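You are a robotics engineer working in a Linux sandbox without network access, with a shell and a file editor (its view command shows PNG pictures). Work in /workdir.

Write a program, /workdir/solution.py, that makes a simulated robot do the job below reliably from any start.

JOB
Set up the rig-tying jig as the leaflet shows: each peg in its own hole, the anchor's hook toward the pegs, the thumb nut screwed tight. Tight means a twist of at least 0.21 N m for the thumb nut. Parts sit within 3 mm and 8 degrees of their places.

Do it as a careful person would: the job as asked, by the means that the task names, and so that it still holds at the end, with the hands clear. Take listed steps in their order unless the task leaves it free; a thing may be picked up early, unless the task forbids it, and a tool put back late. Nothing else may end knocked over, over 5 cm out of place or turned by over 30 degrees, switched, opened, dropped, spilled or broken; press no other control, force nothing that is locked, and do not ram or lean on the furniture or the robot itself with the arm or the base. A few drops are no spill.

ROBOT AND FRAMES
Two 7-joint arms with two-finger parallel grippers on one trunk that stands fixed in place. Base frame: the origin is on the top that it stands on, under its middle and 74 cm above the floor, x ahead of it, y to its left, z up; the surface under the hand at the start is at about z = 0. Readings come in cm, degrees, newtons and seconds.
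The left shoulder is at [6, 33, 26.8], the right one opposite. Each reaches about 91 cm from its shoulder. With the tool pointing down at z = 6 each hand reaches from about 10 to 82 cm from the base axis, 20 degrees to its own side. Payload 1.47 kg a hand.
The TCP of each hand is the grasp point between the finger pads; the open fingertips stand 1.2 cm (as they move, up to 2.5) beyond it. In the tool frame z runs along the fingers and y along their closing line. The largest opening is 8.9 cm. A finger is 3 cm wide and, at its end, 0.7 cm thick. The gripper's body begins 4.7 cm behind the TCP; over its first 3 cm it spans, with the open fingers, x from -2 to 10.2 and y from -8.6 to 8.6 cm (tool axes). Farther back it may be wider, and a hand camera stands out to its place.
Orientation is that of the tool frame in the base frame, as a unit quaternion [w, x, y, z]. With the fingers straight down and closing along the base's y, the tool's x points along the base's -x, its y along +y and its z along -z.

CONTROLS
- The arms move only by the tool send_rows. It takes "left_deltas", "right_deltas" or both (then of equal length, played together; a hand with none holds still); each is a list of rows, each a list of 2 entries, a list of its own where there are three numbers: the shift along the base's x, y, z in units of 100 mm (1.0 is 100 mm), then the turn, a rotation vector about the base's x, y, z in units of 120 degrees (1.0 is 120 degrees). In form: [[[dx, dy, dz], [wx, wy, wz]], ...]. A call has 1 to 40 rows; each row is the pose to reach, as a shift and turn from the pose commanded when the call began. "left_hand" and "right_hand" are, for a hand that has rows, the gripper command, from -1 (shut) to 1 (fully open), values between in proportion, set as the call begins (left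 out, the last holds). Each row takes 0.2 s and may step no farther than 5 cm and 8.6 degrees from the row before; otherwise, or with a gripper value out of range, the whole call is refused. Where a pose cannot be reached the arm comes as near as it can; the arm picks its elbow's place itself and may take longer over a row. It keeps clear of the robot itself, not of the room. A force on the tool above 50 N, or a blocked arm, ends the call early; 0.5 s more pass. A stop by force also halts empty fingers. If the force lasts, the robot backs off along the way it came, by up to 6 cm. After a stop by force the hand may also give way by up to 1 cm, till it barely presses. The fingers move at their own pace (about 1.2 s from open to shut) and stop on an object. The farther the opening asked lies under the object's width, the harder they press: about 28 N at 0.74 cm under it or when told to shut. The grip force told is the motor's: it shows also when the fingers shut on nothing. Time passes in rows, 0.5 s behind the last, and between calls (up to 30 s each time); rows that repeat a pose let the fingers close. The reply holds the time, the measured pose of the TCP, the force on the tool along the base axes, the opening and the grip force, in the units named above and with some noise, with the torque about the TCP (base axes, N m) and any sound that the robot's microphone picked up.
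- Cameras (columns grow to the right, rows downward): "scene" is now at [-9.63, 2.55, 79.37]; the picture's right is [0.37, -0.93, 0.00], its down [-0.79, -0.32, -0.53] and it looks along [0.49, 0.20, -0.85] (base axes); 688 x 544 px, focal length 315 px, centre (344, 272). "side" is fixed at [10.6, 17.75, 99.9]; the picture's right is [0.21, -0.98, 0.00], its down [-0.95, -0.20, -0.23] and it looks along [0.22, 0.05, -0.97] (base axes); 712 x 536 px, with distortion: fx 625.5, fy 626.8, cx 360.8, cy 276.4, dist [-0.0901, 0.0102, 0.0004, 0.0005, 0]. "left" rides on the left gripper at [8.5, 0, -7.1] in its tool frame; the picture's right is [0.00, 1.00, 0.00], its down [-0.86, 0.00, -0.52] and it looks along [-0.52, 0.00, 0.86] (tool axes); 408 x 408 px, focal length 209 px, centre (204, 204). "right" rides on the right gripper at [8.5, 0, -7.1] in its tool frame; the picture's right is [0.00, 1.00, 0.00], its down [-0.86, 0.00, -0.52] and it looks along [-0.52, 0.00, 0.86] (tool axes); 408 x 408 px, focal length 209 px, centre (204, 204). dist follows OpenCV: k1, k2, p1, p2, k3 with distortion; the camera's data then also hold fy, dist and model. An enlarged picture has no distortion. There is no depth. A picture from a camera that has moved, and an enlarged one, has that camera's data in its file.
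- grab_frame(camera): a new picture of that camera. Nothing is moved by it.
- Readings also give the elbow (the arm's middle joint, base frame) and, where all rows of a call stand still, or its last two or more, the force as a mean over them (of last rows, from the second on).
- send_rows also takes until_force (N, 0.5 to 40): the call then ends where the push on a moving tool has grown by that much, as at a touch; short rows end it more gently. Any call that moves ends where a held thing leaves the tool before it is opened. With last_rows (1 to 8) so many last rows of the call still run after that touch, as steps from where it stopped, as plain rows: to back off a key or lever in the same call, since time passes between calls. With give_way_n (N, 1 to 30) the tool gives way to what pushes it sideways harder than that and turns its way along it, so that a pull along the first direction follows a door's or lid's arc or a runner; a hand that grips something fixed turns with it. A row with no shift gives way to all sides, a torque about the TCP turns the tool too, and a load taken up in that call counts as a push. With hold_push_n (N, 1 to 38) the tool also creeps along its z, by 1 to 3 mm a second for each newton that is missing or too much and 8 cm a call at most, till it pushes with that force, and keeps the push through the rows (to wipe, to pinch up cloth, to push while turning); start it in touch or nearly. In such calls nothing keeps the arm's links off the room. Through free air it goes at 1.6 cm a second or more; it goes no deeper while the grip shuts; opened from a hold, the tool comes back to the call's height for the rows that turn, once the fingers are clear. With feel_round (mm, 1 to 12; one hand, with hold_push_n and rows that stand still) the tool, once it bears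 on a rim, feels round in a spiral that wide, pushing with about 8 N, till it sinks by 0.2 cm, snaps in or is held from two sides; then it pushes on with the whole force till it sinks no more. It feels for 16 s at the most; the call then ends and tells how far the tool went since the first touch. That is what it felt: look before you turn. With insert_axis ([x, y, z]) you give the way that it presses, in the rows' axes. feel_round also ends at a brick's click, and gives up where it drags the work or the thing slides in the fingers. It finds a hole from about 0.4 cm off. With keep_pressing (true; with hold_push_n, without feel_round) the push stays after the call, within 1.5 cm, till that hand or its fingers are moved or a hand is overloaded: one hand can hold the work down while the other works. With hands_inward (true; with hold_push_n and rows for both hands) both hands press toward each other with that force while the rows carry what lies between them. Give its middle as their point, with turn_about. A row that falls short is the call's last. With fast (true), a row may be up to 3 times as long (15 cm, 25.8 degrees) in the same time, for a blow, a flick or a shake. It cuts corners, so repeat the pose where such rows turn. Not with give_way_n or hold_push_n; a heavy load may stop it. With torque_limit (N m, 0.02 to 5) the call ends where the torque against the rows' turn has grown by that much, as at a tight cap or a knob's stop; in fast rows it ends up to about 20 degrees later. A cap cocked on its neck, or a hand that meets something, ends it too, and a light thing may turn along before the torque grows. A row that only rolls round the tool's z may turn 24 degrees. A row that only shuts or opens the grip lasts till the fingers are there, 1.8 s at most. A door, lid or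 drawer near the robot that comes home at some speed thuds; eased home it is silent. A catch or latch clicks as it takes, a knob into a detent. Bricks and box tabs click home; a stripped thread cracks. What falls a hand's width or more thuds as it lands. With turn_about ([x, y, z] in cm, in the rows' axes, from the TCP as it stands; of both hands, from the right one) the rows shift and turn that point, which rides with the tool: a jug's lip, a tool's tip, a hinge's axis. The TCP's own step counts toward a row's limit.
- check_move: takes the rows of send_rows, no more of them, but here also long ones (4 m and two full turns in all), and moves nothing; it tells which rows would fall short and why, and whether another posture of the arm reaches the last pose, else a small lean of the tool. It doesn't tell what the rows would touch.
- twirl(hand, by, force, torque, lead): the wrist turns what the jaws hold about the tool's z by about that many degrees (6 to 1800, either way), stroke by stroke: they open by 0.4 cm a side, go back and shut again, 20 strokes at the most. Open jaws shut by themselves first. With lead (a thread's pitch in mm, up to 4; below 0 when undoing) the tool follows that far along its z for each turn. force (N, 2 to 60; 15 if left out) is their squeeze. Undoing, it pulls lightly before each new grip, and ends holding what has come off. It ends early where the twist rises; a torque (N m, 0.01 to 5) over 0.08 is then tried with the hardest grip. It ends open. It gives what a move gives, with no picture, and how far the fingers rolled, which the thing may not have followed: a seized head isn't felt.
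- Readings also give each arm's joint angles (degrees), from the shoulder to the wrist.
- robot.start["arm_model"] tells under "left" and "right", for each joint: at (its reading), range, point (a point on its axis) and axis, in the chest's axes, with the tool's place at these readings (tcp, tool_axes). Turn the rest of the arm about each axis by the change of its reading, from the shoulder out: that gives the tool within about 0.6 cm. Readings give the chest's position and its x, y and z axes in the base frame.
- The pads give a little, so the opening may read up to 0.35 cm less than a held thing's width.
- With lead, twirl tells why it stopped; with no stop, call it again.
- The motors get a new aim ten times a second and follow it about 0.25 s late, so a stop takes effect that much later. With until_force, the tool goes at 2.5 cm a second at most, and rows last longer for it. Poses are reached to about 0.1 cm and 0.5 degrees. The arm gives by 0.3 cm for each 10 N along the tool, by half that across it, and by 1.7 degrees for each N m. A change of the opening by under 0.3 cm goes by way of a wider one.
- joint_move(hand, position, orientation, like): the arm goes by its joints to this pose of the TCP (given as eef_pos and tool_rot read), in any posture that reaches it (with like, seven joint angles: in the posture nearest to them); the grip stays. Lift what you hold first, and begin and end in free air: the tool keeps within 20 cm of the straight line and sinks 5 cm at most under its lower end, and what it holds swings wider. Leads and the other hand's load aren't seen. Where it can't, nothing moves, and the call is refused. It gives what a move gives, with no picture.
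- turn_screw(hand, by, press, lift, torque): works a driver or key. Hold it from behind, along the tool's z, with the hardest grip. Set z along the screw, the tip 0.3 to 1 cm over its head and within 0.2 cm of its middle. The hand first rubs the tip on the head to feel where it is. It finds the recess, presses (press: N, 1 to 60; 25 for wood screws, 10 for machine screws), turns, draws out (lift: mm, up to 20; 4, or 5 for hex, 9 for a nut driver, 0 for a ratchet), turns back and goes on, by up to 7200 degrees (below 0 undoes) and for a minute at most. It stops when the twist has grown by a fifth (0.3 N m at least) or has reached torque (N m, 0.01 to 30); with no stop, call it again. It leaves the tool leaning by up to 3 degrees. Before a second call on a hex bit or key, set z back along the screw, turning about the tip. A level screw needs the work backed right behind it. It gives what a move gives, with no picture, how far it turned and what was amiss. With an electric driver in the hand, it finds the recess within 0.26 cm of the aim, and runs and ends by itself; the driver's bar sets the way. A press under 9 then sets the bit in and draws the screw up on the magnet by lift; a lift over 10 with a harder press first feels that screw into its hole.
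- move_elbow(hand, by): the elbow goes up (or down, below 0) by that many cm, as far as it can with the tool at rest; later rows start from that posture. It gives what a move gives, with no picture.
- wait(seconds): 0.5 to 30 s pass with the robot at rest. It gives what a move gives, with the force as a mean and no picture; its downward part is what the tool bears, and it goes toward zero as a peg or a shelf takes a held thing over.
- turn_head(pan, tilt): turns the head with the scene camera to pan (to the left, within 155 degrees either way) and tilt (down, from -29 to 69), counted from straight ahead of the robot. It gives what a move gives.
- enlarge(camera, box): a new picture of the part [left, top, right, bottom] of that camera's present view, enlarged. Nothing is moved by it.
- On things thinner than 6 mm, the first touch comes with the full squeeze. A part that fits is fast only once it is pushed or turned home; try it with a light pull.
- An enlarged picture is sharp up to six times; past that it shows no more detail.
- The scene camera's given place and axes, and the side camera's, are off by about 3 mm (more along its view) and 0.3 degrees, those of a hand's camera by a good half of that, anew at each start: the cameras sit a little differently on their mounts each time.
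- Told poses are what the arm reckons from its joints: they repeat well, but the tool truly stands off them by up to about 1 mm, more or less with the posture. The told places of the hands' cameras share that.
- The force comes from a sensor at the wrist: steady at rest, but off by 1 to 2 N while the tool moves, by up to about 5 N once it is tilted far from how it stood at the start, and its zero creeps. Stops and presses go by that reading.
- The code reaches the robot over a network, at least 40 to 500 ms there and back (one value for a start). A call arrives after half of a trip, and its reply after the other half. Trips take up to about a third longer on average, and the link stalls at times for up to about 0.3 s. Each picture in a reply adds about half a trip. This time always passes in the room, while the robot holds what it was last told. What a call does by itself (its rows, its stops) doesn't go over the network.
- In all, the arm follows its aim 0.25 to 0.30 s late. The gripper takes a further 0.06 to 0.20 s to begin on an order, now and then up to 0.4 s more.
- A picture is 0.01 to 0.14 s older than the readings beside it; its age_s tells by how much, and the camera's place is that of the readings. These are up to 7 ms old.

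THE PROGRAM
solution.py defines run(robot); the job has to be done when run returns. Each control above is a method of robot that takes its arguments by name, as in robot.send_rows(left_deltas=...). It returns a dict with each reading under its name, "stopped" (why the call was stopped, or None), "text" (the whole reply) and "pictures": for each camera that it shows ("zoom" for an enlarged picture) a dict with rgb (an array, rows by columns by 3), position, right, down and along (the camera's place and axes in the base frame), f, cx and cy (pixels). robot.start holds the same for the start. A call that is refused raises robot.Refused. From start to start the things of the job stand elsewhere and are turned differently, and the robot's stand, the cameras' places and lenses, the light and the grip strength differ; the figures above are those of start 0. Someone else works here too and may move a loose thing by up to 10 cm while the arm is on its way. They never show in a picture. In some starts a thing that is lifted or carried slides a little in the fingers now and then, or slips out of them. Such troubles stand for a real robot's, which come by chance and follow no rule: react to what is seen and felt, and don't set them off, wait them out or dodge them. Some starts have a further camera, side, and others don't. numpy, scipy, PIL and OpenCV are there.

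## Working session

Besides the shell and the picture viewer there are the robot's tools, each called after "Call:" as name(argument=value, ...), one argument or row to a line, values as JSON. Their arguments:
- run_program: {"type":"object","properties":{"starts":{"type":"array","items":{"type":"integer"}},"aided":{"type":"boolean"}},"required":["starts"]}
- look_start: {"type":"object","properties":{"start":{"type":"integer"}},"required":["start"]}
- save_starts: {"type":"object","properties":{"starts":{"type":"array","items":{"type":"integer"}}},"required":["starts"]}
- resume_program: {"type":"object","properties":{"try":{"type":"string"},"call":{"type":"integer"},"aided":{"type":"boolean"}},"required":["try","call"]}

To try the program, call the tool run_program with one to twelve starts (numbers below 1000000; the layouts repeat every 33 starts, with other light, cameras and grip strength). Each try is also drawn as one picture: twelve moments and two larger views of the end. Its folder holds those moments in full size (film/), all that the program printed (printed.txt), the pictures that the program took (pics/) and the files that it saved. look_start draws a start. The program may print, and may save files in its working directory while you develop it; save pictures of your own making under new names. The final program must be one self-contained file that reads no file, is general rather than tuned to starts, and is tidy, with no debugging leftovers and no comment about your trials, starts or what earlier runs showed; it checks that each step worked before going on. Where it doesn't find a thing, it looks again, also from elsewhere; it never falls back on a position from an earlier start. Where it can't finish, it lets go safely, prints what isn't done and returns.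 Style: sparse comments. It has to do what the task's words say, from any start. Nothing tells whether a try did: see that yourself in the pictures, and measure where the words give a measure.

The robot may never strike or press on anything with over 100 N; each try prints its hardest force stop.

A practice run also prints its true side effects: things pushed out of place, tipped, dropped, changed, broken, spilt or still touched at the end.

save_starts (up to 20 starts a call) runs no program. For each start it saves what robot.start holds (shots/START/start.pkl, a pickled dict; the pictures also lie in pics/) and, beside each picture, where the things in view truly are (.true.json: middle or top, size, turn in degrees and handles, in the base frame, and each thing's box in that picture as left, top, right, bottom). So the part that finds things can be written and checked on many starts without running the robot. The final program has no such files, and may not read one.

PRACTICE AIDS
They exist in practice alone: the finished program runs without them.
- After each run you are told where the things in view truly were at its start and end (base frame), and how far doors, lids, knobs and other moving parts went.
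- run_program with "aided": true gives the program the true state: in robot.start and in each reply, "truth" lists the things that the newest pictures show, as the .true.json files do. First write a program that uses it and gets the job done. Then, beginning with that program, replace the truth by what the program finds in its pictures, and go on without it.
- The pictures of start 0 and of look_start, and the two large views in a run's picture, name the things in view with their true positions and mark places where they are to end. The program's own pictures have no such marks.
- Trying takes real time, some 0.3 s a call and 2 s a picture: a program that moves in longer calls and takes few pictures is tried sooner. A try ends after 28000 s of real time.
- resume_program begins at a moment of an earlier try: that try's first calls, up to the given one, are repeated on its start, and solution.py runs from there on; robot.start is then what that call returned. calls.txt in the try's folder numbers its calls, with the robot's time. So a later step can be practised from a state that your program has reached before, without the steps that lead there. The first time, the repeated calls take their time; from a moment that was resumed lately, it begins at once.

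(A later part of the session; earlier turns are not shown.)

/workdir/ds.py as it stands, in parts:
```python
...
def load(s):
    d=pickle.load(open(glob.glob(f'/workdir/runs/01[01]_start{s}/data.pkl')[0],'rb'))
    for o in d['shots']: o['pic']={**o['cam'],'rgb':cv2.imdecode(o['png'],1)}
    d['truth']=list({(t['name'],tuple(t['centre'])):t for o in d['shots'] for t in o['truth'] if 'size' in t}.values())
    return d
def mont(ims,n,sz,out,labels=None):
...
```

Call:
run_program(
  starts=[86,119,142,143,144,145,146,147,148,150,151,182],
)

```text
start 86: the program ran to its end; ended at 933 s after 417 calls; force stops 0; side effects: none; picture: runs/040_start86/film.png
truly, at the start (base frame, cm): red peg middle [28.5, 22.6, 2.8], turned 62.0 degrees; blue peg middle [34.0, 18.5, 3.5], turned -2.0 degrees; yellow peg middle [37.3, 5.6, 3.5], turned 160.0 degrees; blue peg middle [44.1, 7.6, 3.5], turned -153.0 degrees; red peg middle [39.4, 14.4, 3.5], turned -3.0 degrees; hook anchor middle [8.9, 6.7, 1.0], turned 128.0 degrees; line guide middle [45.8, 11.8, 3.8], turned -171.0 degrees; felt pad middle [19.7, -20.5, 2.3], turned -90.0 degrees; leader spool middle [37.9, -25.4, 2.3], turned 5.0 degrees; brake disc middle [37.2, -4.0, 2.2], turned -90.0 degrees; thumb nut middle [13.2, -23.3, 1.0], turned 75.0 degrees; jig leaflet middle [57.7, 3.0, 13.3], turned -90.0 degrees; green peg middle [24.7, 32.0, 3.6], turned -90.0 degrees; jig kit board middle [30.2, 3.0, 1.3], turned -90.0 degrees; jig base middle [25.2, 3.0, 4.2], turned -90.0 degrees; yellow reel cloth middle [57.4, 33.5, 1.4], its own corners [[49.8, 42.9, 0.1], [48.9, 26.5, 0.1], [63.3, 25.3, 0.1], [64.6, 43.9, 0.1]], 37% lying open
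truly, at the end (base frame, cm): red peg middle [27.9, -2.9, 4.2], turned 14.0 degrees; blue peg middle [22.4, 11.5, 4.2], turned -2.0 degrees; yellow peg middle [28.0, 4.3, 4.2], turned -48.0 degrees; blue peg middle [22.4, 0.7, 4.2], turned -46.0 degrees; red peg middle [28.0, 15.0, 4.2], turned 54.0 degrees; hook anchor middle [25.2, 18.2, 4.1], turned -90.0 degrees; line guide middle [25.2, -6.6, 4.5], turned 90.0 degrees; felt pad middle [25.2, -11.5, 3.3], turned -75.0 degrees; leader spool middle [25.2, -11.6, 4.6], turned -8.0 degrees; brake disc middle [25.2, -11.6, 5.8], turned -122.0 degrees; thumb nut middle [25.2, -11.5, 6.7], turned 81.0 degrees; red boot sock middle [12.7, 54.4, 0.5], its own corners (two of the hem, then the upper outer ends) [[30.7, 50.1, 0.8], [13.3, 62.8, 0.3], [-6.6, 52.8, 0.3], [-3.0, 46.5, 1.2]], the middle of its top edge [15.5, 53.3, 0.6], 100% lying open; red boot sock middle [12.7, 48.1, 0.3], its own corners (two of the hem, then the upper outer ends) [[30.8, 43.8, 0.6], [13.3, 56.5, 0.1], [-6.8, 46.6, 0.2], [-3.0, 40.0, 0.6]], the middle of its top edge [15.5, 47.0, 0.2], 100% lying open
The jig is set up.

start 119: the program ran to its end; ended at 965 s after 418 calls; force stops 0; side effects: none; picture: runs/040_start119/film.png
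truly, at the start (base frame, cm): red peg middle [28.5, 22.6, 2.8], turned 62.0 degrees; blue peg middle [34.0, 18.5, 3.5], turned -2.0 degrees; yellow peg middle [37.3, 5.6, 3.5], turned 160.0 degrees; blue peg middle [44.1, 7.6, 3.5], turned -153.0 degrees; red peg middle [39.4, 14.4, 3.5], turned -3.0 degrees; hook anchor middle [8.9, 6.7, 1.0], turned 128.0 degrees; line guide middle [45.8, 11.8, 3.8], turned -171.0 degrees; felt pad middle [19.7, -20.5, 2.3], turned -90.0 degrees; leader spool middle [37.9, -25.4, 2.3], turned 5.0 degrees; brake disc middle [37.2, -4.0, 2.2], turned -90.0 degrees; thumb nut middle [13.2, -23.3, 1.0], turned 75.0 degrees; jig leaflet middle [57.7, 3.0, 13.3], turned -90.0 degrees; jig base middle [25.2, 3.0, 4.2], turned -90.0 degrees; jig kit board middle [30.2, 3.0, 1.3], turned -90.0 degrees; green peg middle [24.7, 32.0, 3.6], turned -90.0 degrees; yellow reel cloth middle [57.4, 33.5, 1.4], its own corners [[49.8, 42.9, 0.1], [48.9, 26.5, 0.1], [63.3, 25.3, 0.1], [64.6, 43.9, 0.1]], 37% lying open
truly, at the end (base frame, cm): red peg middle [27.9, -3.0, 4.2], turned 47.0 degrees; blue peg middle [22.4, 11.5, 4.2], turned -3.0 degrees; yellow peg middle [28.0, 4.3, 4.2], turned 145.0 degrees; blue peg middle [22.4, 0.7, 4.2], turned -32.0 degrees; red peg middle [28.0, 15.1, 4.2], turned -21.0 degrees; hook anchor middle [25.2, 18.2, 4.1], turned -90.0 degrees; line guide middle [25.1, -6.5, 4.5], turned -90.0 degrees; felt pad middle [25.1, -11.5, 3.3], turned -75.0 degrees; leader spool middle [25.2, -11.5, 4.6], turned -11.0 degrees; brake disc middle [25.1, -11.5, 5.8], turned -125.0 degrees; thumb nut middle [25.1, -11.6, 6.7], turned 91.0 degrees; red boot sock middle [12.7, 54.4, 0.5], its own corners (two of the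 hem, then the upper outer ends) [[30.7, 50.1, 0.8], [13.3, 62.8, 0.3], [-6.6, 52.8, 0.3], [-3.0, 46.5, 1.2]], the middle of its top edge [15.5, 53.3, 0.6], 100% lying open; red boot sock middle [12.7, 48.1, 0.3], its own corners (two of the hem, then the upper outer ends) [[30.8, 43.8, 0.6], [13.3, 56.5, 0.1], [-6.8, 46.6, 0.2], [-3.0, 40.0, 0.6]], the middle of its top edge [15.5, 47.0, 0.2], 100% lying open
The jig is set up.

start 142: the program ran to its end; ended at 1297 s after 506 calls; force stops 0; side effects: none; picture: runs/040_start142/film.png
truly, at the start (base frame, cm): red peg middle [14.4, 20.5, 2.3], turned 54.0 degrees; blue peg middle [17.1, 18.2, 0.7], turned 62.0 degrees; yellow peg middle [41.6, 28.3, 3.5], turned -109.0 degrees; blue peg middle [39.6, 16.4, 3.5], turned 24.0 degrees; red peg middle [21.9, 7.7, 3.5], turned 73.0 degrees; hook anchor middle [49.1, 2.6, 3.4], turned -6.0 degrees; line guide middle [39.0, -20.9, 3.8], turned 143.0 degrees; felt pad middle [24.7, -20.5, 2.3], turned -90.0 degrees; leader spool middle [15.5, -19.5, 1.1], turned 82.0 degrees; brake disc middle [42.2, -4.0, 2.2], turned -90.0 degrees; thumb nut middle [44.3, -9.4, 2.0], turned -56.0 degrees; jig base middle [30.2, 3.0, 4.2], turned -90.0 degrees; jig kit board middle [35.2, 3.0, 1.3], turned -90.0 degrees; green peg middle [29.7, 32.0, 3.6], turned -90.0 degrees; jig leaflet middle [62.7, 3.0, 13.3], turned -90.0 degrees
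truly, at the end (base frame, cm): red peg middle [33.0, -2.9, 4.2], turned 94.0 degrees; blue peg middle [27.4, 0.6, 4.2], turned -173.0 degrees; yellow peg middle [33.0, 4.2, 4.2], turned -155.0 degrees; blue peg middle [27.4, 11.4, 4.2], turned 22.0 degrees; red peg middle [33.0, 15.0, 4.2], turned -152.0 degrees; hook anchor middle [30.2, 18.2, 4.1], turned -90.0 degrees; line guide middle [30.2, -6.5, 4.5], turned 90.0 degrees; felt pad middle [30.2, -11.6, 3.3], turned -91.0 degrees; leader spool middle [30.2, -11.6, 4.6], turned 125.0 degrees; brake disc middle [30.1, -11.5, 5.8], turned -104.0 degrees; thumb nut middle [30.2, -11.6, 6.7], turned -95.0 degrees; red boot sock middle [17.7, 54.4, 0.5], its own corners (two of the hem, then the upper outer ends) [[35.8, 50.0, 0.8], [18.4, 62.8, 0.3], [-1.6, 52.8, 0.3], [2.0, 46.5, 1.2]], the middle of its top edge [20.5, 53.3, 0.6], 100% lying open; red boot sock middle [17.7, 48.1, 0.3], its own corners (two of the hem, then the upper outer ends) [[35.8, 43.7, 0.6], [18.3, 56.5, 0.1], [-1.7, 46.6, 0.2], [2.0, 40.0, 0.6]], the middle of its top edge [20.5, 46.9, 0.2], 100% lying open
Trying again: the anchor is not where it was.
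Trying again: the anchor is not where it was.
Trying again: the anchor is not where it was.
The jig is set up.

start 143: the program ran to its end; ended at 835 s after 364 calls; force stops 0; side effects: none; picture: runs/040_start143/film.png
truly, at the start (base frame, cm): red peg middle [49.3, 21.2, 3.5], turned -150.0 degrees; blue peg middle [46.7, 26.8, 3.5], turned 110.0 degrees; yellow peg middle [17.2, 25.9, 2.3], turned -134.0 degrees; blue peg middle [43.2, 33.0, 3.5], turned 130.0 degrees; red peg middle [15.9, 1.8, 2.3], turned -8.0 degrees; hook anchor middle [16.3, -3.7, 2.2], turned 72.0 degrees; line guide middle [48.7, 4.6, 3.8], turned 6.0 degrees; felt pad middle [24.7, -20.5, 2.3], turned -90.0 degrees; leader spool middle [31.5, -28.5, 2.3], turned 55.0 degrees; brake disc middle [42.2, -4.0, 2.2], turned -90.0 degrees; thumb nut middle [30.5, -18.9, 2.0], turned -48.0 degrees; jig leaflet middle [62.7, 3.0, 13.3], turned -90.0 degrees; jig base middle [30.2, 3.0, 4.2], turned -90.0 degrees; jig kit board middle [35.2, 3.0, 1.3], turned -90.0 degrees; green peg middle [29.7, 32.0, 3.6], turned -90.0 degrees
truly, at the end (base frame, cm): red peg middle [33.0, 15.0, 4.2], turned 164.0 degrees; blue peg middle [27.4, 11.4, 4.2], turned -10.0 degrees; yellow peg middle [33.0, 4.2, 4.2], turned -30.0 degrees; blue peg middle [27.3, 0.6, 4.2], turned 109.0 degrees; red peg middle [33.0, -3.0, 4.2], turned 71.0 degrees; hook anchor middle [30.2, 18.1, 4.1], turned -90.0 degrees; line guide middle [30.2, -6.6, 4.5], turned 91.0 degrees; felt pad middle [30.1, -11.6, 3.3], turned -31.0 degrees; leader spool middle [30.2, -11.7, 4.6], turned 129.0 degrees; brake disc middle [30.2, -11.6, 5.8], turned -103.0 degrees; thumb nut middle [30.2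, -11.6, 6.7], turned -75.0 degrees; red boot sock middle [17.7, 54.4, 0.5], its own corners (two of the hem, then the upper outer ends) [[35.7, 50.1, 0.8], [18.3, 62.8, 0.3], [-1.6, 52.8, 0.3], [2.0, 46.5, 1.2]], the middle of its top edge [20.5, 53.3, 0.6], 100% lying open; red boot sock middle [17.7, 48.1, 0.3], its own corners (two of the hem, then the upper outer ends) [[35.8, 43.8, 0.6], [18.3, 56.5, 0.1], [-1.8, 46.6, 0.2], [2.0, 40.0, 0.6]], the middle of its top edge [20.5, 47.0, 0.2], 100% lying open
The jig is set up.

start 144: the program ran to its end; ended at 3829 s after 1510 calls; force stops 0; side effects: none; picture: runs/040_start144/film.png
truly, at the start (base frame, cm): red peg middle [43.3, 28.1, 3.5], turned 98.0 degrees; blue peg middle [44.8, 4.8, 3.5], turned -67.0 degrees; yellow peg middle [39.5, 6.4, 3.5], turned 162.0 degrees; blue peg middle [40.3, 26.5, 3.5], turned -71.0 degrees; red peg middle [17.0, -4.4, 2.3], turned -113.0 degrees; hook anchor middle [22.0, 40.4, 1.0], turned 176.0 degrees; line guide middle [20.1, 25.7, 3.8], turned 128.0 degrees; felt pad middle [24.7, -20.5, 2.3], turned -90.0 degrees; leader spool middle [42.6, -24.2, 2.3], turned 135.0 degrees; brake disc middle [42.2, -4.0, 2.2], turned -90.0 degrees; thumb nut middle [47.8, 19.7, 2.0], turned -121.0 degrees; green peg middle [29.7, 32.0, 3.6], turned -90.0 degrees; jig base middle [30.2, 3.0, 4.2], turned -90.0 degrees; jig kit board middle [35.2, 3.0, 1.3], turned -90.0 degrees; jig leaflet middle [62.7, 3.0, 13.3], turned -90.0 degrees; yellow reel cloth middle [62.4, 33.5, 1.4], its own corners [[54.8, 42.9, 0.1], [53.9, 26.5, 0.1], [68.3, 25.3, 0.1], [69.6, 43.9, 0.1]], 37% lying open
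truly, at the end (base frame, cm): red peg middle [33.0, 15.1, 4.2], turned -172.0 degrees; blue peg middle [27.4, 11.5, 4.2], turned -51.0 degrees; yellow peg middle [33.1, 4.3, 4.2], turned 177.0 degrees; blue peg middle [27.5, 0.7, 4.2], turned -59.0 degrees; red peg middle [33.1, -2.9, 4.2], turned 166.0 degrees; hook anchor middle [30.2, 18.2, 4.1], turned -90.0 degrees; line guide middle [30.3, -6.5, 4.5], turned 91.0 degrees; felt pad middle [31.4, -12.7, 4.9], turned -4.0 degrees; leader spool middle [42.6, -24.2, 2.3], turned 135.0 degrees; brake disc middle [42.2, -4.0, 2.2], turned -90.0 degrees; thumb nut middle [47.8, 19.7, 2.0], turned -121.0 degrees; red boot sock middle [17.7, 54.4, 0.4], its own corners (two of the hem, then the upper outer ends) [[35.7, 50.0, 0.6], [18.3, 62.8, 0.3], [-1.7, 52.8, 0.3], [2.0, 46.5, 1.2]], the middle of its top edge [20.5, 53.4, 0.6], 100% lying open; red boot sock middle [17.6, 48.1, 0.2], its own corners (two of the hem, then the upper outer ends) [[35.6, 43.7, 0.5], [18.3, 56.5, 0.1], [-1.8, 46.5, 0.2], [2.1, 40.0, 0.5]], the middle of its top edge [20.4, 47.0, 0.2], 100% lying open
Trying again: a part slipped out of the fingers.
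Trying again: a part slipped out of the fingers.
Trying again: the felt pad is not where it was.
Trying again: the felt pad is not where it was.
Trying again: the felt pad is not where it was.
Trying again: the felt pad is not where it was.
Trying again: the felt pad is not where it was.
Trying again: the felt pad is not where it was.
Trying again: the felt pad is not where it was.
Trying again: the felt pad is not where it was.
Trying again: the felt pad is not where it was.
Trying again: the felt pad is not where it was.
Trying again: the felt pad is not where it was.
Trying again: the felt pad was not found.
Trying again: the felt pad is not where it was.
Trying again: the felt pad is not where it was.
Trying again: the felt pad is not where it was.
Trying again: the felt pad is not where it was.
Trying again: the felt pad is not where it was.
Trying again: the felt pad is not where it was.
Trying again: the felt pad is not where it was.
Stopped because the felt pad could not be fitted. Not done: felt pad, spool, brake disc, thumb nut.

start 145: the program ran to its end; ended at 981 s after 405 calls; force stops 0; side effects: none; picture: runs/040_start145/film.png
truly, at the start (base frame, cm): red peg middle [47.6, 9.4, 3.5], turned -18.0 degrees; blue peg middle [43.5, 25.1, 3.5], turned 136.0 degrees; yellow peg middle [47.0, 20.6, 3.5], turned -153.0 degrees; blue peg middle [16.7, 29.6, 0.7], turned -52.0 degrees; red peg middle [38.9, 31.4, 3.5], turned -13.0 degrees; hook anchor middle [20.0, 23.4, 3.4], turned 23.0 degrees; line guide middle [20.2, 8.9, 3.8], turned -87.0 degrees; felt pad middle [24.7, -20.5, 2.3], turned -90.0 degrees; leader spool middle [38.6, -24.5, 2.3], turned 17.0 degrees; brake disc middle [42.2, -4.0, 2.2], turned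 -90.0 degrees; thumb nut middle [17.6, -11.1, 1.4], turned 97.0 degrees; jig leaflet middle [62.5, 2.4, 13.3], turned -90.0 degrees; jig base middle [30.2, 3.0, 4.2], turned -90.0 degrees; jig kit board middle [35.2, 3.0, 1.3], turned -90.0 degrees; green peg middle [29.7, 32.0, 3.6], turned -90.0 degrees
truly, at the end (base frame, cm): red peg middle [33.0, 15.0, 4.2], turned 55.0 degrees; blue peg middle [27.4, 11.4, 4.2], turned 149.0 degrees; yellow peg middle [33.0, 4.1, 4.2], turned -155.0 degrees; blue peg middle [27.4, 0.6, 4.2], turned -173.0 degrees; red peg middle [33.0, -3.0, 4.2], turned -75.0 degrees; hook anchor middle [30.2, 18.1, 4.1], turned -91.0 degrees; line guide middle [30.2, -6.6, 4.5], turned -91.0 degrees; felt pad middle [30.2, -11.6, 3.3], turned -63.0 degrees; leader spool middle [30.1, -11.7, 4.6], turned 91.0 degrees; brake disc middle [30.2, -11.6, 5.8], turned -104.0 degrees; thumb nut middle [30.2, -11.6, 6.7], turned -115.0 degrees; red boot sock middle [17.7, 54.4, 0.5], its own corners (two of the hem, then the upper outer ends) [[35.8, 50.0, 0.8], [18.4, 62.8, 0.3], [-1.6, 52.8, 0.3], [2.0, 46.5, 1.2]], the middle of its top edge [20.5, 53.3, 0.6], 100% lying open; red boot sock middle [17.7, 48.1, 0.3], its own corners (two of the hem, then the upper outer ends) [[35.8, 43.7, 0.6], [18.3, 56.5, 0.1], [-1.7, 46.6, 0.2], [2.0, 40.0, 0.6]], the middle of its top edge [20.5, 46.9, 0.2], 100% lying open
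The jig is set up.

start 146: the program ran to its end; ended at 999 s after 377 calls; force stops 0; side effects: none; picture: runs/040_start146/film.png
truly, at the start (base frame, cm): red peg middle [16.8, 55.8, 2.3], turned -95.0 degrees; blue peg middle [46.8, 49.0, 3.5], turned -118.0 degrees; yellow peg middle [17.7, 30.1, 2.3], turned 91.0 degrees; blue peg middle [19.8, 36.7, 3.5], turned -121.0 degrees; red peg middle [15.0, 43.5, 2.3], turned 125.0 degrees; hook anchor middle [48.7, 44.9, 3.4], turned 2.0 degrees; line guide middle [27.6, 56.9, 3.8], turned -145.0 degrees; felt pad middle [24.7, -0.5, 2.3], turned -90.0 degrees; leader spool middle [17.1, -0.9, 1.8], turned 26.0 degrees; brake disc middle [42.2, 16.0, 2.2], turned -90.0 degrees; thumb nut middle [46.8, -0.7, 2.0], turned 90.0 degrees; jig leaflet middle [62.7, 23.0, 13.3], turned -90.0 degrees; jig base middle [30.2, 23.0, 4.2], turned -90.0 degrees; jig kit board middle [35.2, 23.0, 1.3], turned -90.0 degrees; red boot sock middle [17.7, 74.4, 0.5], its own corners (two of the hem, then the upper outer ends) [[35.7, 70.1, 0.8], [18.3, 82.8, 0.3], [-1.7, 72.8, 0.3], [2.0, 66.5, 1.2]], the middle of its top edge [20.5, 73.3, 0.6], 100% lying open; red boot sock middle [17.7, 68.1, 0.3], its own corners (two of the hem, then the upper outer ends) [[35.8, 63.8, 0.6], [18.3, 76.5, 0.1], [-1.8, 66.6, 0.2], [2.0, 60.0, 0.6]], the middle of its top edge [20.5, 67.0, 0.2], 100% lying open
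truly, at the end (base frame, cm): red peg middle [33.0, 17.0, 4.2], turned 95.0 degrees; blue peg middle [27.4, 20.6, 4.2], turned 180.0 degrees; yellow peg middle [33.0, 24.2, 4.2], turned 73.0 degrees; blue peg middle [27.4, 31.4, 4.2], turned -91.0 degrees; red peg middle [33.0, 35.0, 4.2], turned 172.0 degrees; hook anchor middle [30.2, 38.2, 4.1], turned -90.0 degrees; line guide middle [30.2, 13.4, 4.5], turned 90.0 degrees; felt pad middle [30.2, 8.5, 3.3], turned -74.0 degrees; leader spool middle [30.2, 8.5, 4.6], turned 120.0 degrees; brake disc middle [30.1, 8.4, 5.8], turned -96.0 degrees; thumb nut middle [30.1, 8.4, 6.7], turned 61.0 degrees; red boot sock middle [17.7, 74.4, 0.5], its own corners (two of the hem, then the upper outer ends) [[35.7, 70.1, 0.8], [18.3, 82.8, 0.3], [-1.7, 72.8, 0.3], [2.0, 66.5, 1.2]], the middle of its top edge [20.5, 73.3, 0.6], 100% lying open; red boot sock middle [17.7, 68.1, 0.3], its own corners (two of the hem, then the upper outer ends) [[35.8, 63.8, 0.6], [18.3, 76.5, 0.1], [-1.8, 66.6, 0.2], [2.0, 60.0, 0.6]], the middle of its top edge [20.5, 67.0, 0.2], 100% lying open; green peg middle [29.7, 52.0, 3.6], turned -90.0 degrees
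The jig is set up.

start 147: the program ran to its end; ended at 941 s after 411 calls; force stops 0; side effects: none; picture: runs/040_start147/film.png
truly, at the start (base frame, cm): red peg middle [15.9, 26.3, 2.3], turned 63.0 degrees; blue peg middle [20.8, 26.7, 3.5], turned -99.0 degrees; yellow peg middle [15.3, 21.9, 2.3], turned -23.0 degrees; blue peg middle [23.6, 27.8, 1.9], turned 130.0 degrees; red peg middle [46.8, 16.3, 3.5], turned -78.0 degrees; hook anchor middle [19.8, 40.6, 3.4], turned -31.0 degrees; line guide middle [44.1, -8.1, 3.8], turned -22.0 degrees; felt pad middle [24.7, -15.5, 2.3], turned -90.0 degrees; leader spool middle [28.0, -26.6, 2.1], turned -15.0 degrees; brake disc middle [42.2, 1.0, 2.2], turned -90.0 degrees; thumb nut middle [49.6, 5.1, 2.0], turned 149.0 degrees; jig leaflet middle [62.9, 6.1, 13.3], turned -90.0 degrees; jig base middle [30.2, 8.0, 4.2], turned -90.0 degrees; jig kit board middle [35.2, 8.0, 1.3], turned -90.0 degrees; green peg middle [29.7, 37.0, 3.6], turned -90.0 degrees
truly, at the end (base frame, cm): red peg middle [32.9, 2.0, 4.2], turned 149.0 degrees; blue peg middle [27.4, 16.5, 4.2], turned -113.0 degrees; yellow peg middle [33.0, 9.3, 4.2], turned -52.0 degrees; blue peg middle [27.4, 5.7, 4.2], turned 58.0 degrees; red peg middle [33.0, 20.0, 4.2], turned -64.0 degrees; hook anchor middle [30.2, 23.2, 4.1], turned -90.0 degrees; line guide middle [30.2, -1.6, 4.5], turned -90.0 degrees; felt pad middle [30.2, -6.6, 3.3], turned -91.0 degrees; leader spool middle [30.2, -6.6, 4.6], turned 162.0 degrees; brake disc middle [30.2, -6.6, 5.8], turned -90.0 degrees; thumb nut middle [30.2, -6.6, 6.7], turned 93.0 degrees; red boot sock middle [17.7, 59.4, 0.5], its own corners (two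 of the hem, then the upper outer ends) [[35.7, 55.1, 0.8], [18.3, 67.8, 0.3], [-1.6, 57.8, 0.3], [2.0, 51.5, 1.2]], the middle of its top edge [20.5, 58.3, 0.6], 100% lying open; red boot sock middle [17.7, 53.1, 0.3], its own corners (two of the hem, then the upper outer ends) [[35.8, 48.8, 0.6], [18.3, 61.5, 0.1], [-1.8, 51.6, 0.2], [2.0, 45.0, 0.6]], the middle of its top edge [20.5, 52.0, 0.2], 100% lying open
The jig is set up.

start 148: the program ran to its end; ended at 853 s after 386 calls; force stops 0; side effects: none; picture: runs/040_start148/film.png
truly, at the start (base frame, cm): red peg middle [13.3, 11.8, 2.3], turned -124.0 degrees; blue peg middle [10.2, 22.0, 0.7], turned 67.0 degrees; yellow peg middle [39.4, 34.7, 3.5], turned 5.0 degrees; blue peg middle [42.9, 20.0, 3.5], turned 83.0 degrees; red peg middle [14.7, 21.6, 3.5], turned -88.0 degrees; hook anchor middle [15.7, 16.9, 3.4], turned -121.0 degrees; line guide middle [24.2, 38.1, 2.6], turned -121.0 degrees; felt pad middle [19.7, -20.5, 2.3], turned -90.0 degrees; leader spool middle [42.5, -20.9, 2.3], turned -92.0 degrees; brake disc middle [37.2, -4.0, 2.2], turned -90.0 degrees; thumb nut middle [12.2, -17.6, 0.8], turned 40.0 degrees; jig leaflet middle [58.4, 1.6, 13.3], turned -91.0 degrees; jig kit board middle [30.2, 3.0, 1.3], turned -90.0 degrees; green peg middle [24.7, 32.0, 3.6], turned -90.0 degrees; jig base middle [25.2, 3.0, 4.2], turned -90.0 degrees; green bait towel middle [46.9, 53.0, 1.6], its own corners [[35.9, 44.5, 1.2], [57.0, 45.3, 0.3], [54.9, 63.2, 0.6], [38.4, 59.9, 3.9]], 37% lying open
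truly, at the end (base frame, cm): red peg middle [28.0, -2.9, 4.2], turned -155.0 degrees; blue peg middle [22.4, 0.7, 4.2], turned -87.0 degrees; yellow peg middle [28.0, 4.3, 4.2], turned -60.0 degrees; blue peg middle [22.4, 11.5, 4.2], turned 98.0 degrees; red peg middle [28.0, 15.1, 4.2], turned 60.0 degrees; hook anchor middle [25.2, 18.2, 4.1], turned -90.0 degrees; line guide middle [25.2, -6.6, 4.5], turned 90.0 degrees; felt pad middle [25.2, -11.6, 3.3], turned -88.0 degrees; leader spool middle [25.2, -11.6, 4.6], turned -106.0 degrees; brake disc middle [25.2, -11.5, 5.8], turned -123.0 degrees; thumb nut middle [25.2, -11.5, 6.7], turned 47.0 degrees; red boot sock middle [12.7, 54.4, 0.5], its own corners (two of the hem, then the upper outer ends) [[30.7, 50.1, 0.8], [13.3, 62.8, 0.3], [-6.6, 52.8, 0.3], [-3.0, 46.5, 1.2]], the middle of its top edge [15.5, 53.3, 0.6], 100% lying open; red boot sock middle [12.7, 48.1, 0.3], its own corners (two of the hem, then the upper outer ends) [[30.8, 43.8, 0.6], [13.3, 56.5, 0.1], [-6.8, 46.6, 0.2], [-3.0, 40.0, 0.6]], the middle of its top edge [15.5, 47.0, 0.2], 100% lying open
Trying again: the fingers met something on their way to the guide.
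The jig is set up.

start 150: the program ran to its end; ended at 831 s after 388 calls; force stops 0; side effects: none; picture: runs/040_start150/film.png
truly, at the start (base frame, cm): red peg middle [41.3, 5.8, 3.5], turned 179.0 degrees; blue peg middle [42.6, 39.3, 0.7], turned -180.0 degrees; yellow peg middle [19.4, 33.8, 3.5], turned 142.0 degrees; blue peg middle [47.3, 2.9, 3.5], turned 89.0 degrees; red peg middle [50.6, 20.2, 3.5], turned 125.0 degrees; hook anchor middle [19.8, 21.7, 3.4], turned 161.0 degrees; line guide middle [22.2, 10.6, 3.8], turned 73.0 degrees; felt pad middle [24.7, -20.5, 2.3], turned -90.0 degrees; leader spool middle [37.8, -22.5, 2.3], turned -70.0 degrees; brake disc middle [42.2, -4.0, 2.2], turned -90.0 degrees; thumb nut middle [30.4, -30.5, 2.0], turned 39.0 degrees; green peg middle [29.7, 32.0, 3.6], turned -90.0 degrees; jig base middle [30.2, 3.0, 4.2], turned -90.0 degrees; jig kit board middle [35.2, 3.0, 1.3], turned -90.0 degrees; jig leaflet middle [62.7, 3.0, 13.3], turned -90.0 degrees; yellow reel cloth middle [62.4, 33.4, 1.4], its own corners [[54.8, 42.9, 0.1], [53.9, 26.5, 0.1], [68.3, 25.3, 0.1], [69.6, 43.9, 0.1]], 37% lying open
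truly, at the end (base frame, cm): red peg middle [33.0, 15.0, 4.2], turned 150.0 degrees; blue peg middle [27.4, 0.6, 4.2], turned -88.0 degrees; yellow peg middle [32.9, 4.2, 4.2], turned -130.0 degrees; blue peg middle [27.4, 11.4, 4.2], turned 104.0 degrees; red peg middle [32.9, -3.0, 4.2], turned 135.0 degrees; hook anchor middle [30.2, 18.1, 4.1], turned -90.0 degrees; line guide middle [30.2, -6.6, 4.5], turned 90.0 degrees; felt pad middle [30.1, -11.6, 3.3], turned -34.0 degrees; leader spool middle [30.1, -11.7, 4.6], turned -72.0 degrees; brake disc middle [30.1, -11.6, 5.8], turned -104.0 degrees; thumb nut middle [30.1, -11.6, 6.7], turned 28.0 degrees; red boot sock middle [17.7, 54.4, 0.5], its own corners (two of the hem, then the upper outer ends) [[35.8, 50.0, 0.8], [18.4, 62.8, 0.3], [-1.6, 52.8, 0.3], [2.0, 46.5, 1.2]], the middle of its top edge [20.5, 53.3, 0.6], 100% lying open; red boot sock middle [17.7, 48.1, 0.3], its own corners (two of the hem, then the upper outer ends) [[35.8, 43.7, 0.6], [18.3, 56.5, 0.1], [-1.7, 46.6, 0.2], [2.0, 40.0, 0.6]], the middle of its top edge [20.5, 46.9, 0.2], 100% lying open
Trying again: a part slipped out of the fingers.
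The jig is set up.

start 151: the program ran to its end; ended at 994 s after 394 calls; force stops 0; side effects: none; picture: runs/040_start151/film.png
truly, at the start (base frame, cm): red peg middle [16.3, 14.9, 2.3], turned 6.0 degrees; blue peg middle [40.9, 40.0, 2.3], turned 80.0 degrees; yellow peg middle [50.6, 19.6, 3.5], turned 104.0 degrees; blue peg middle [41.2, 31.0, 3.5], turned 77.0 degrees; red peg middle [48.5, -2.0, 3.5], turned -138.0 degrees; hook anchor middle [32.8, 38.6, 1.5], turned 13.0 degrees; line guide middle [17.5, 25.9, 2.6], turned -34.0 degrees; felt pad middle [24.7, -20.5, 2.3], turned -90.0 degrees; leader spool middle [15.6, -8.3, 1.1], turned 63.0 degrees; brake disc middle [42.2, -4.0, 2.2], turned -90.0 degrees; thumb nut middle [33.4, -27.3, 2.0], turned -167.0 degrees; green peg middle [29.7, 32.0, 3.6], turned -90.0 degrees; jig base middle [30.2, 3.0, 4.2], turned -90.0 degrees; jig kit board middle [35.2, 3.0, 1.3], turned -90.0 degrees; jig leaflet middle [63.4, 2.0, 13.3], turned -89.0 degrees; yellow reel cloth middle [62.4, 33.5, 1.4], its own corners [[54.8, 42.9, 0.1], [53.9, 26.5, 0.1], [68.3, 25.3, 0.1], [69.6, 43.9, 0.1]], 37% lying open
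truly, at the end (base frame, cm): red peg middle [33.0, 15.0, 4.2], turned 77.0 degrees; blue peg middle [27.3, 0.6, 4.2], turned 16.0 degrees; yellow peg middle [33.0, 4.2, 4.2], turned 69.0 degrees; blue peg middle [27.4, 11.4, 4.2], turned 31.0 degrees; red peg middle [32.9, -3.0, 4.2], turned -93.0 degrees; hook anchor middle [30.2, 18.1, 4.1], turned -90.0 degrees; line guide middle [30.1, -6.6, 4.5], turned 90.0 degrees; felt pad middle [30.1, -11.6, 3.3], turned -33.0 degrees; leader spool middle [30.2, -11.6, 4.6], turned 77.0 degrees; brake disc middle [30.2, -11.5, 5.8], turned -105.0 degrees; thumb nut middle [30.2, -11.6, 6.7], turned 167.0 degrees; red boot sock middle [17.7, 54.4, 0.5], its own corners (two of the hem, then the upper outer ends) [[35.7, 50.1, 0.7], [18.3, 62.8, 0.3], [-1.6, 52.8, 0.3], [2.0, 46.5, 1.2]], the middle of its top edge [20.5, 53.3, 0.6], 100% lying open; red boot sock middle [17.7, 48.1, 0.3], its own corners (two of the hem, then the upper outer ends) [[35.8, 43.8, 0.6], [18.3, 56.5, 0.1], [-1.8, 46.6, 0.2], [2.0, 40.0, 0.6]], the middle of its top edge [20.5, 47.0, 0.2], 100% lying open
The jig is set up.

start 182: the program ran to its end; ended at 865 s after 379 calls; force stops 0; side effects: none; picture: runs/040_start182/film.png
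truly, at the start (base frame, cm): red peg middle [17.4, 31.8, 2.3], turned 162.0 degrees; blue peg middle [24.1, 23.1, 1.9], turned -66.0 degrees; yellow peg middle [45.8, 7.9, 3.5], turned -100.0 degrees; blue peg middle [16.0, 4.0, 2.3], turned 166.0 degrees; red peg middle [19.5, 38.0, 2.3], turned 101.0 degrees; hook anchor middle [16.8, 12.0, 2.2], turned -1.0 degrees; line guide middle [39.9, 26.1, 3.8], turned 165.0 degrees; felt pad middle [24.7, -20.5, 2.3], turned -90.0 degrees; leader spool middle [36.9, -28.2, 2.3], turned 39.0 degrees; brake disc middle [42.2, -4.0, 2.2], turned -90.0 degrees; thumb nut middle [17.9, -8.4, 1.0], turned 163.0 degrees; jig leaflet middle [62.7, 3.0, 13.3], turned -90.0 degrees; green peg middle [29.7, 32.0, 3.6], turned -90.0 degrees; jig kit board middle [35.2, 3.0, 1.3], turned -90.0 degrees; jig base middle [30.2, 3.0, 4.2], turned -90.0 degrees; yellow reel cloth middle [62.4, 33.5, 1.4], its own corners [[54.8, 42.9, 0.1], [53.9, 26.5, 0.1], [68.3, 25.3, 0.1], [69.6, 43.9, 0.1]], 37% lying open
truly, at the end (base frame, cm): red peg middle [32.9, 15.0, 4.2], turned 174.0 degrees; blue peg middle [27.3, 0.6, 4.2], turned -47.0 degrees; yellow peg middle [33.0, 4.2, 4.2], turned -103.0 degrees; blue peg middle [27.4, 11.4, 4.2], turned 167.0 degrees; red peg middle [33.0, -3.0, 4.2], turned 177.0 degrees; hook anchor middle [30.1, 18.1, 4.1], turned -90.0 degrees; line guide middle [30.2, -6.7, 4.5], turned 90.0 degrees; felt pad middle [30.2, -11.6, 3.3], turned -93.0 degrees; leader spool middle [30.2, -11.6, 4.6], turned 52.0 degrees; brake disc middle [30.2, -11.6, 5.8], turned -123.0 degrees; thumb nut middle [30.2, -11.6, 6.7], turned -174.0 degrees; red boot sock middle [17.7, 54.4, 0.5], its own corners (two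 of the hem, then the upper outer ends) [[35.7, 50.1, 0.8], [18.3, 62.8, 0.3], [-1.6, 52.8, 0.3], [2.0, 46.5, 1.2]], the middle of its top edge [20.5, 53.3, 0.6], 100% lying open; red boot sock middle [17.7, 48.1, 0.3], its own corners (two of the hem, then the upper outer ends) [[35.8, 43.8, 0.6], [18.3, 56.5, 0.1], [-1.8, 46.6, 0.2], [2.0, 40.0, 0.6]], the middle of its top edge [20.5, 47.0, 0.2], 100% lying open
The jig is set up.
```

```bash
cd /workdir && md5sum solution.py final_v3.py runs/040_start144/solution.py && wc -l < /tmp/fuzz1.txt && grep -c SEAT /tmp/fuzz1.txt; grep -E "LOOP|NONE|EXC" /tmp/fuzz1.txt | cut -c1-220; grep -n -i -E "slip|left the|thud" runs/040_start144/calls.txt | head; python - <<'E'
import cv2,ds,json,glob,numpy as np
P=np.array([31,-12.2,5.5]);ims=[];L=[]
fs=sorted(glob.glob('runs/040_start144/pics/*_zoom.json'),key=lambda s:int(s.split('/')[-1].split('_')[0]))
for f in fs:
    d=json.load(open(f)); n=int(f.split('/')[-1].split('_')[0])
    v=P-d['position']; z=v@d['along']
    if 0<z<25 and n>330:
        u=d['cx']+d['f']*(v@d['right'])/z;w=d['cy']+d['f']*(v@d['down'])/z
        if 40<u<368 and 40<w<368: ims.append(cv2.imread(f[:-4]+'png')[...,::-1]);L.append(str(n))
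ds.mont(ims[:15],5,280,'v/a.png',L[:15])
E
```

```text
1f40a434a0823f8abe0093e2d1beca8a  solution.py
1f40a434a0823f8abe0093e2d1beca8a  final_v3.py
1f40a434a0823f8abe0093e2d1beca8a  runs/040_start144/solution.py
176
176
```

View /workdir/v/a.png

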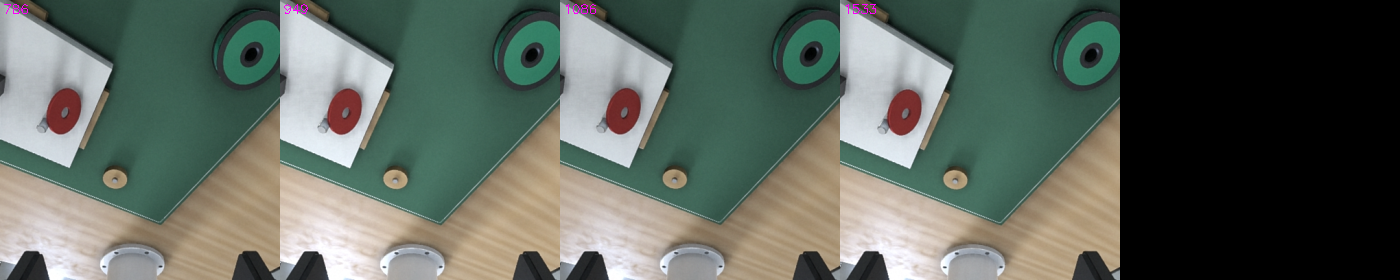

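View /workdir/runs/040_start119/film.png

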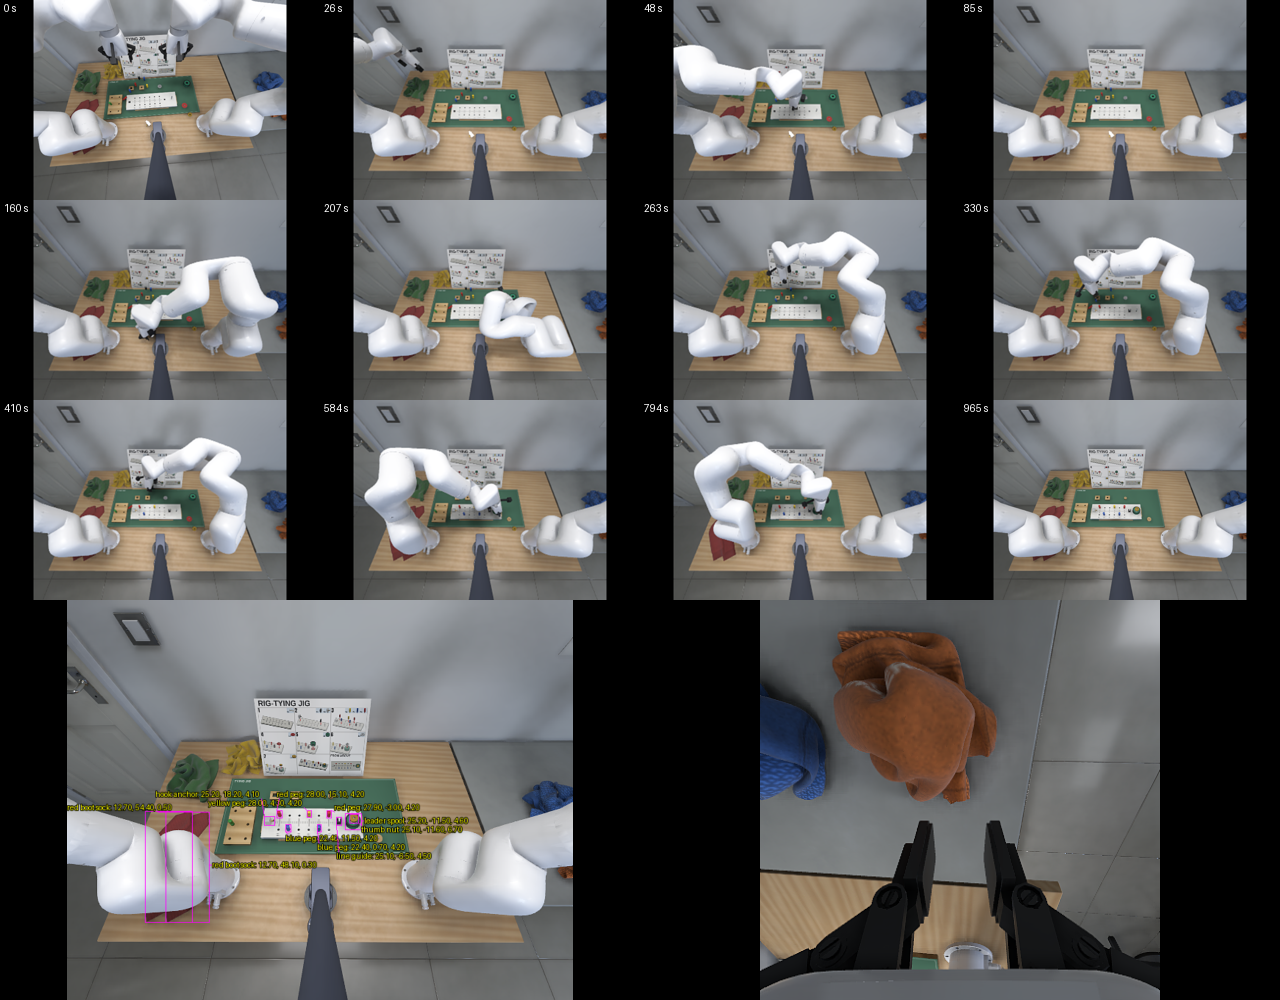

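```bash
cd /workdir && md5sum solution.py final_v3.py && python3 -m py_compile solution.py && echo ok && grep -nE "open\(|pickle|imwrite|truth" solution.py | head
```

```text
1f40a434a0823f8abe0093e2d1beca8a  solution.py
1f40a434a0823f8abe0093e2d1beca8a  final_v3.py
ok
```

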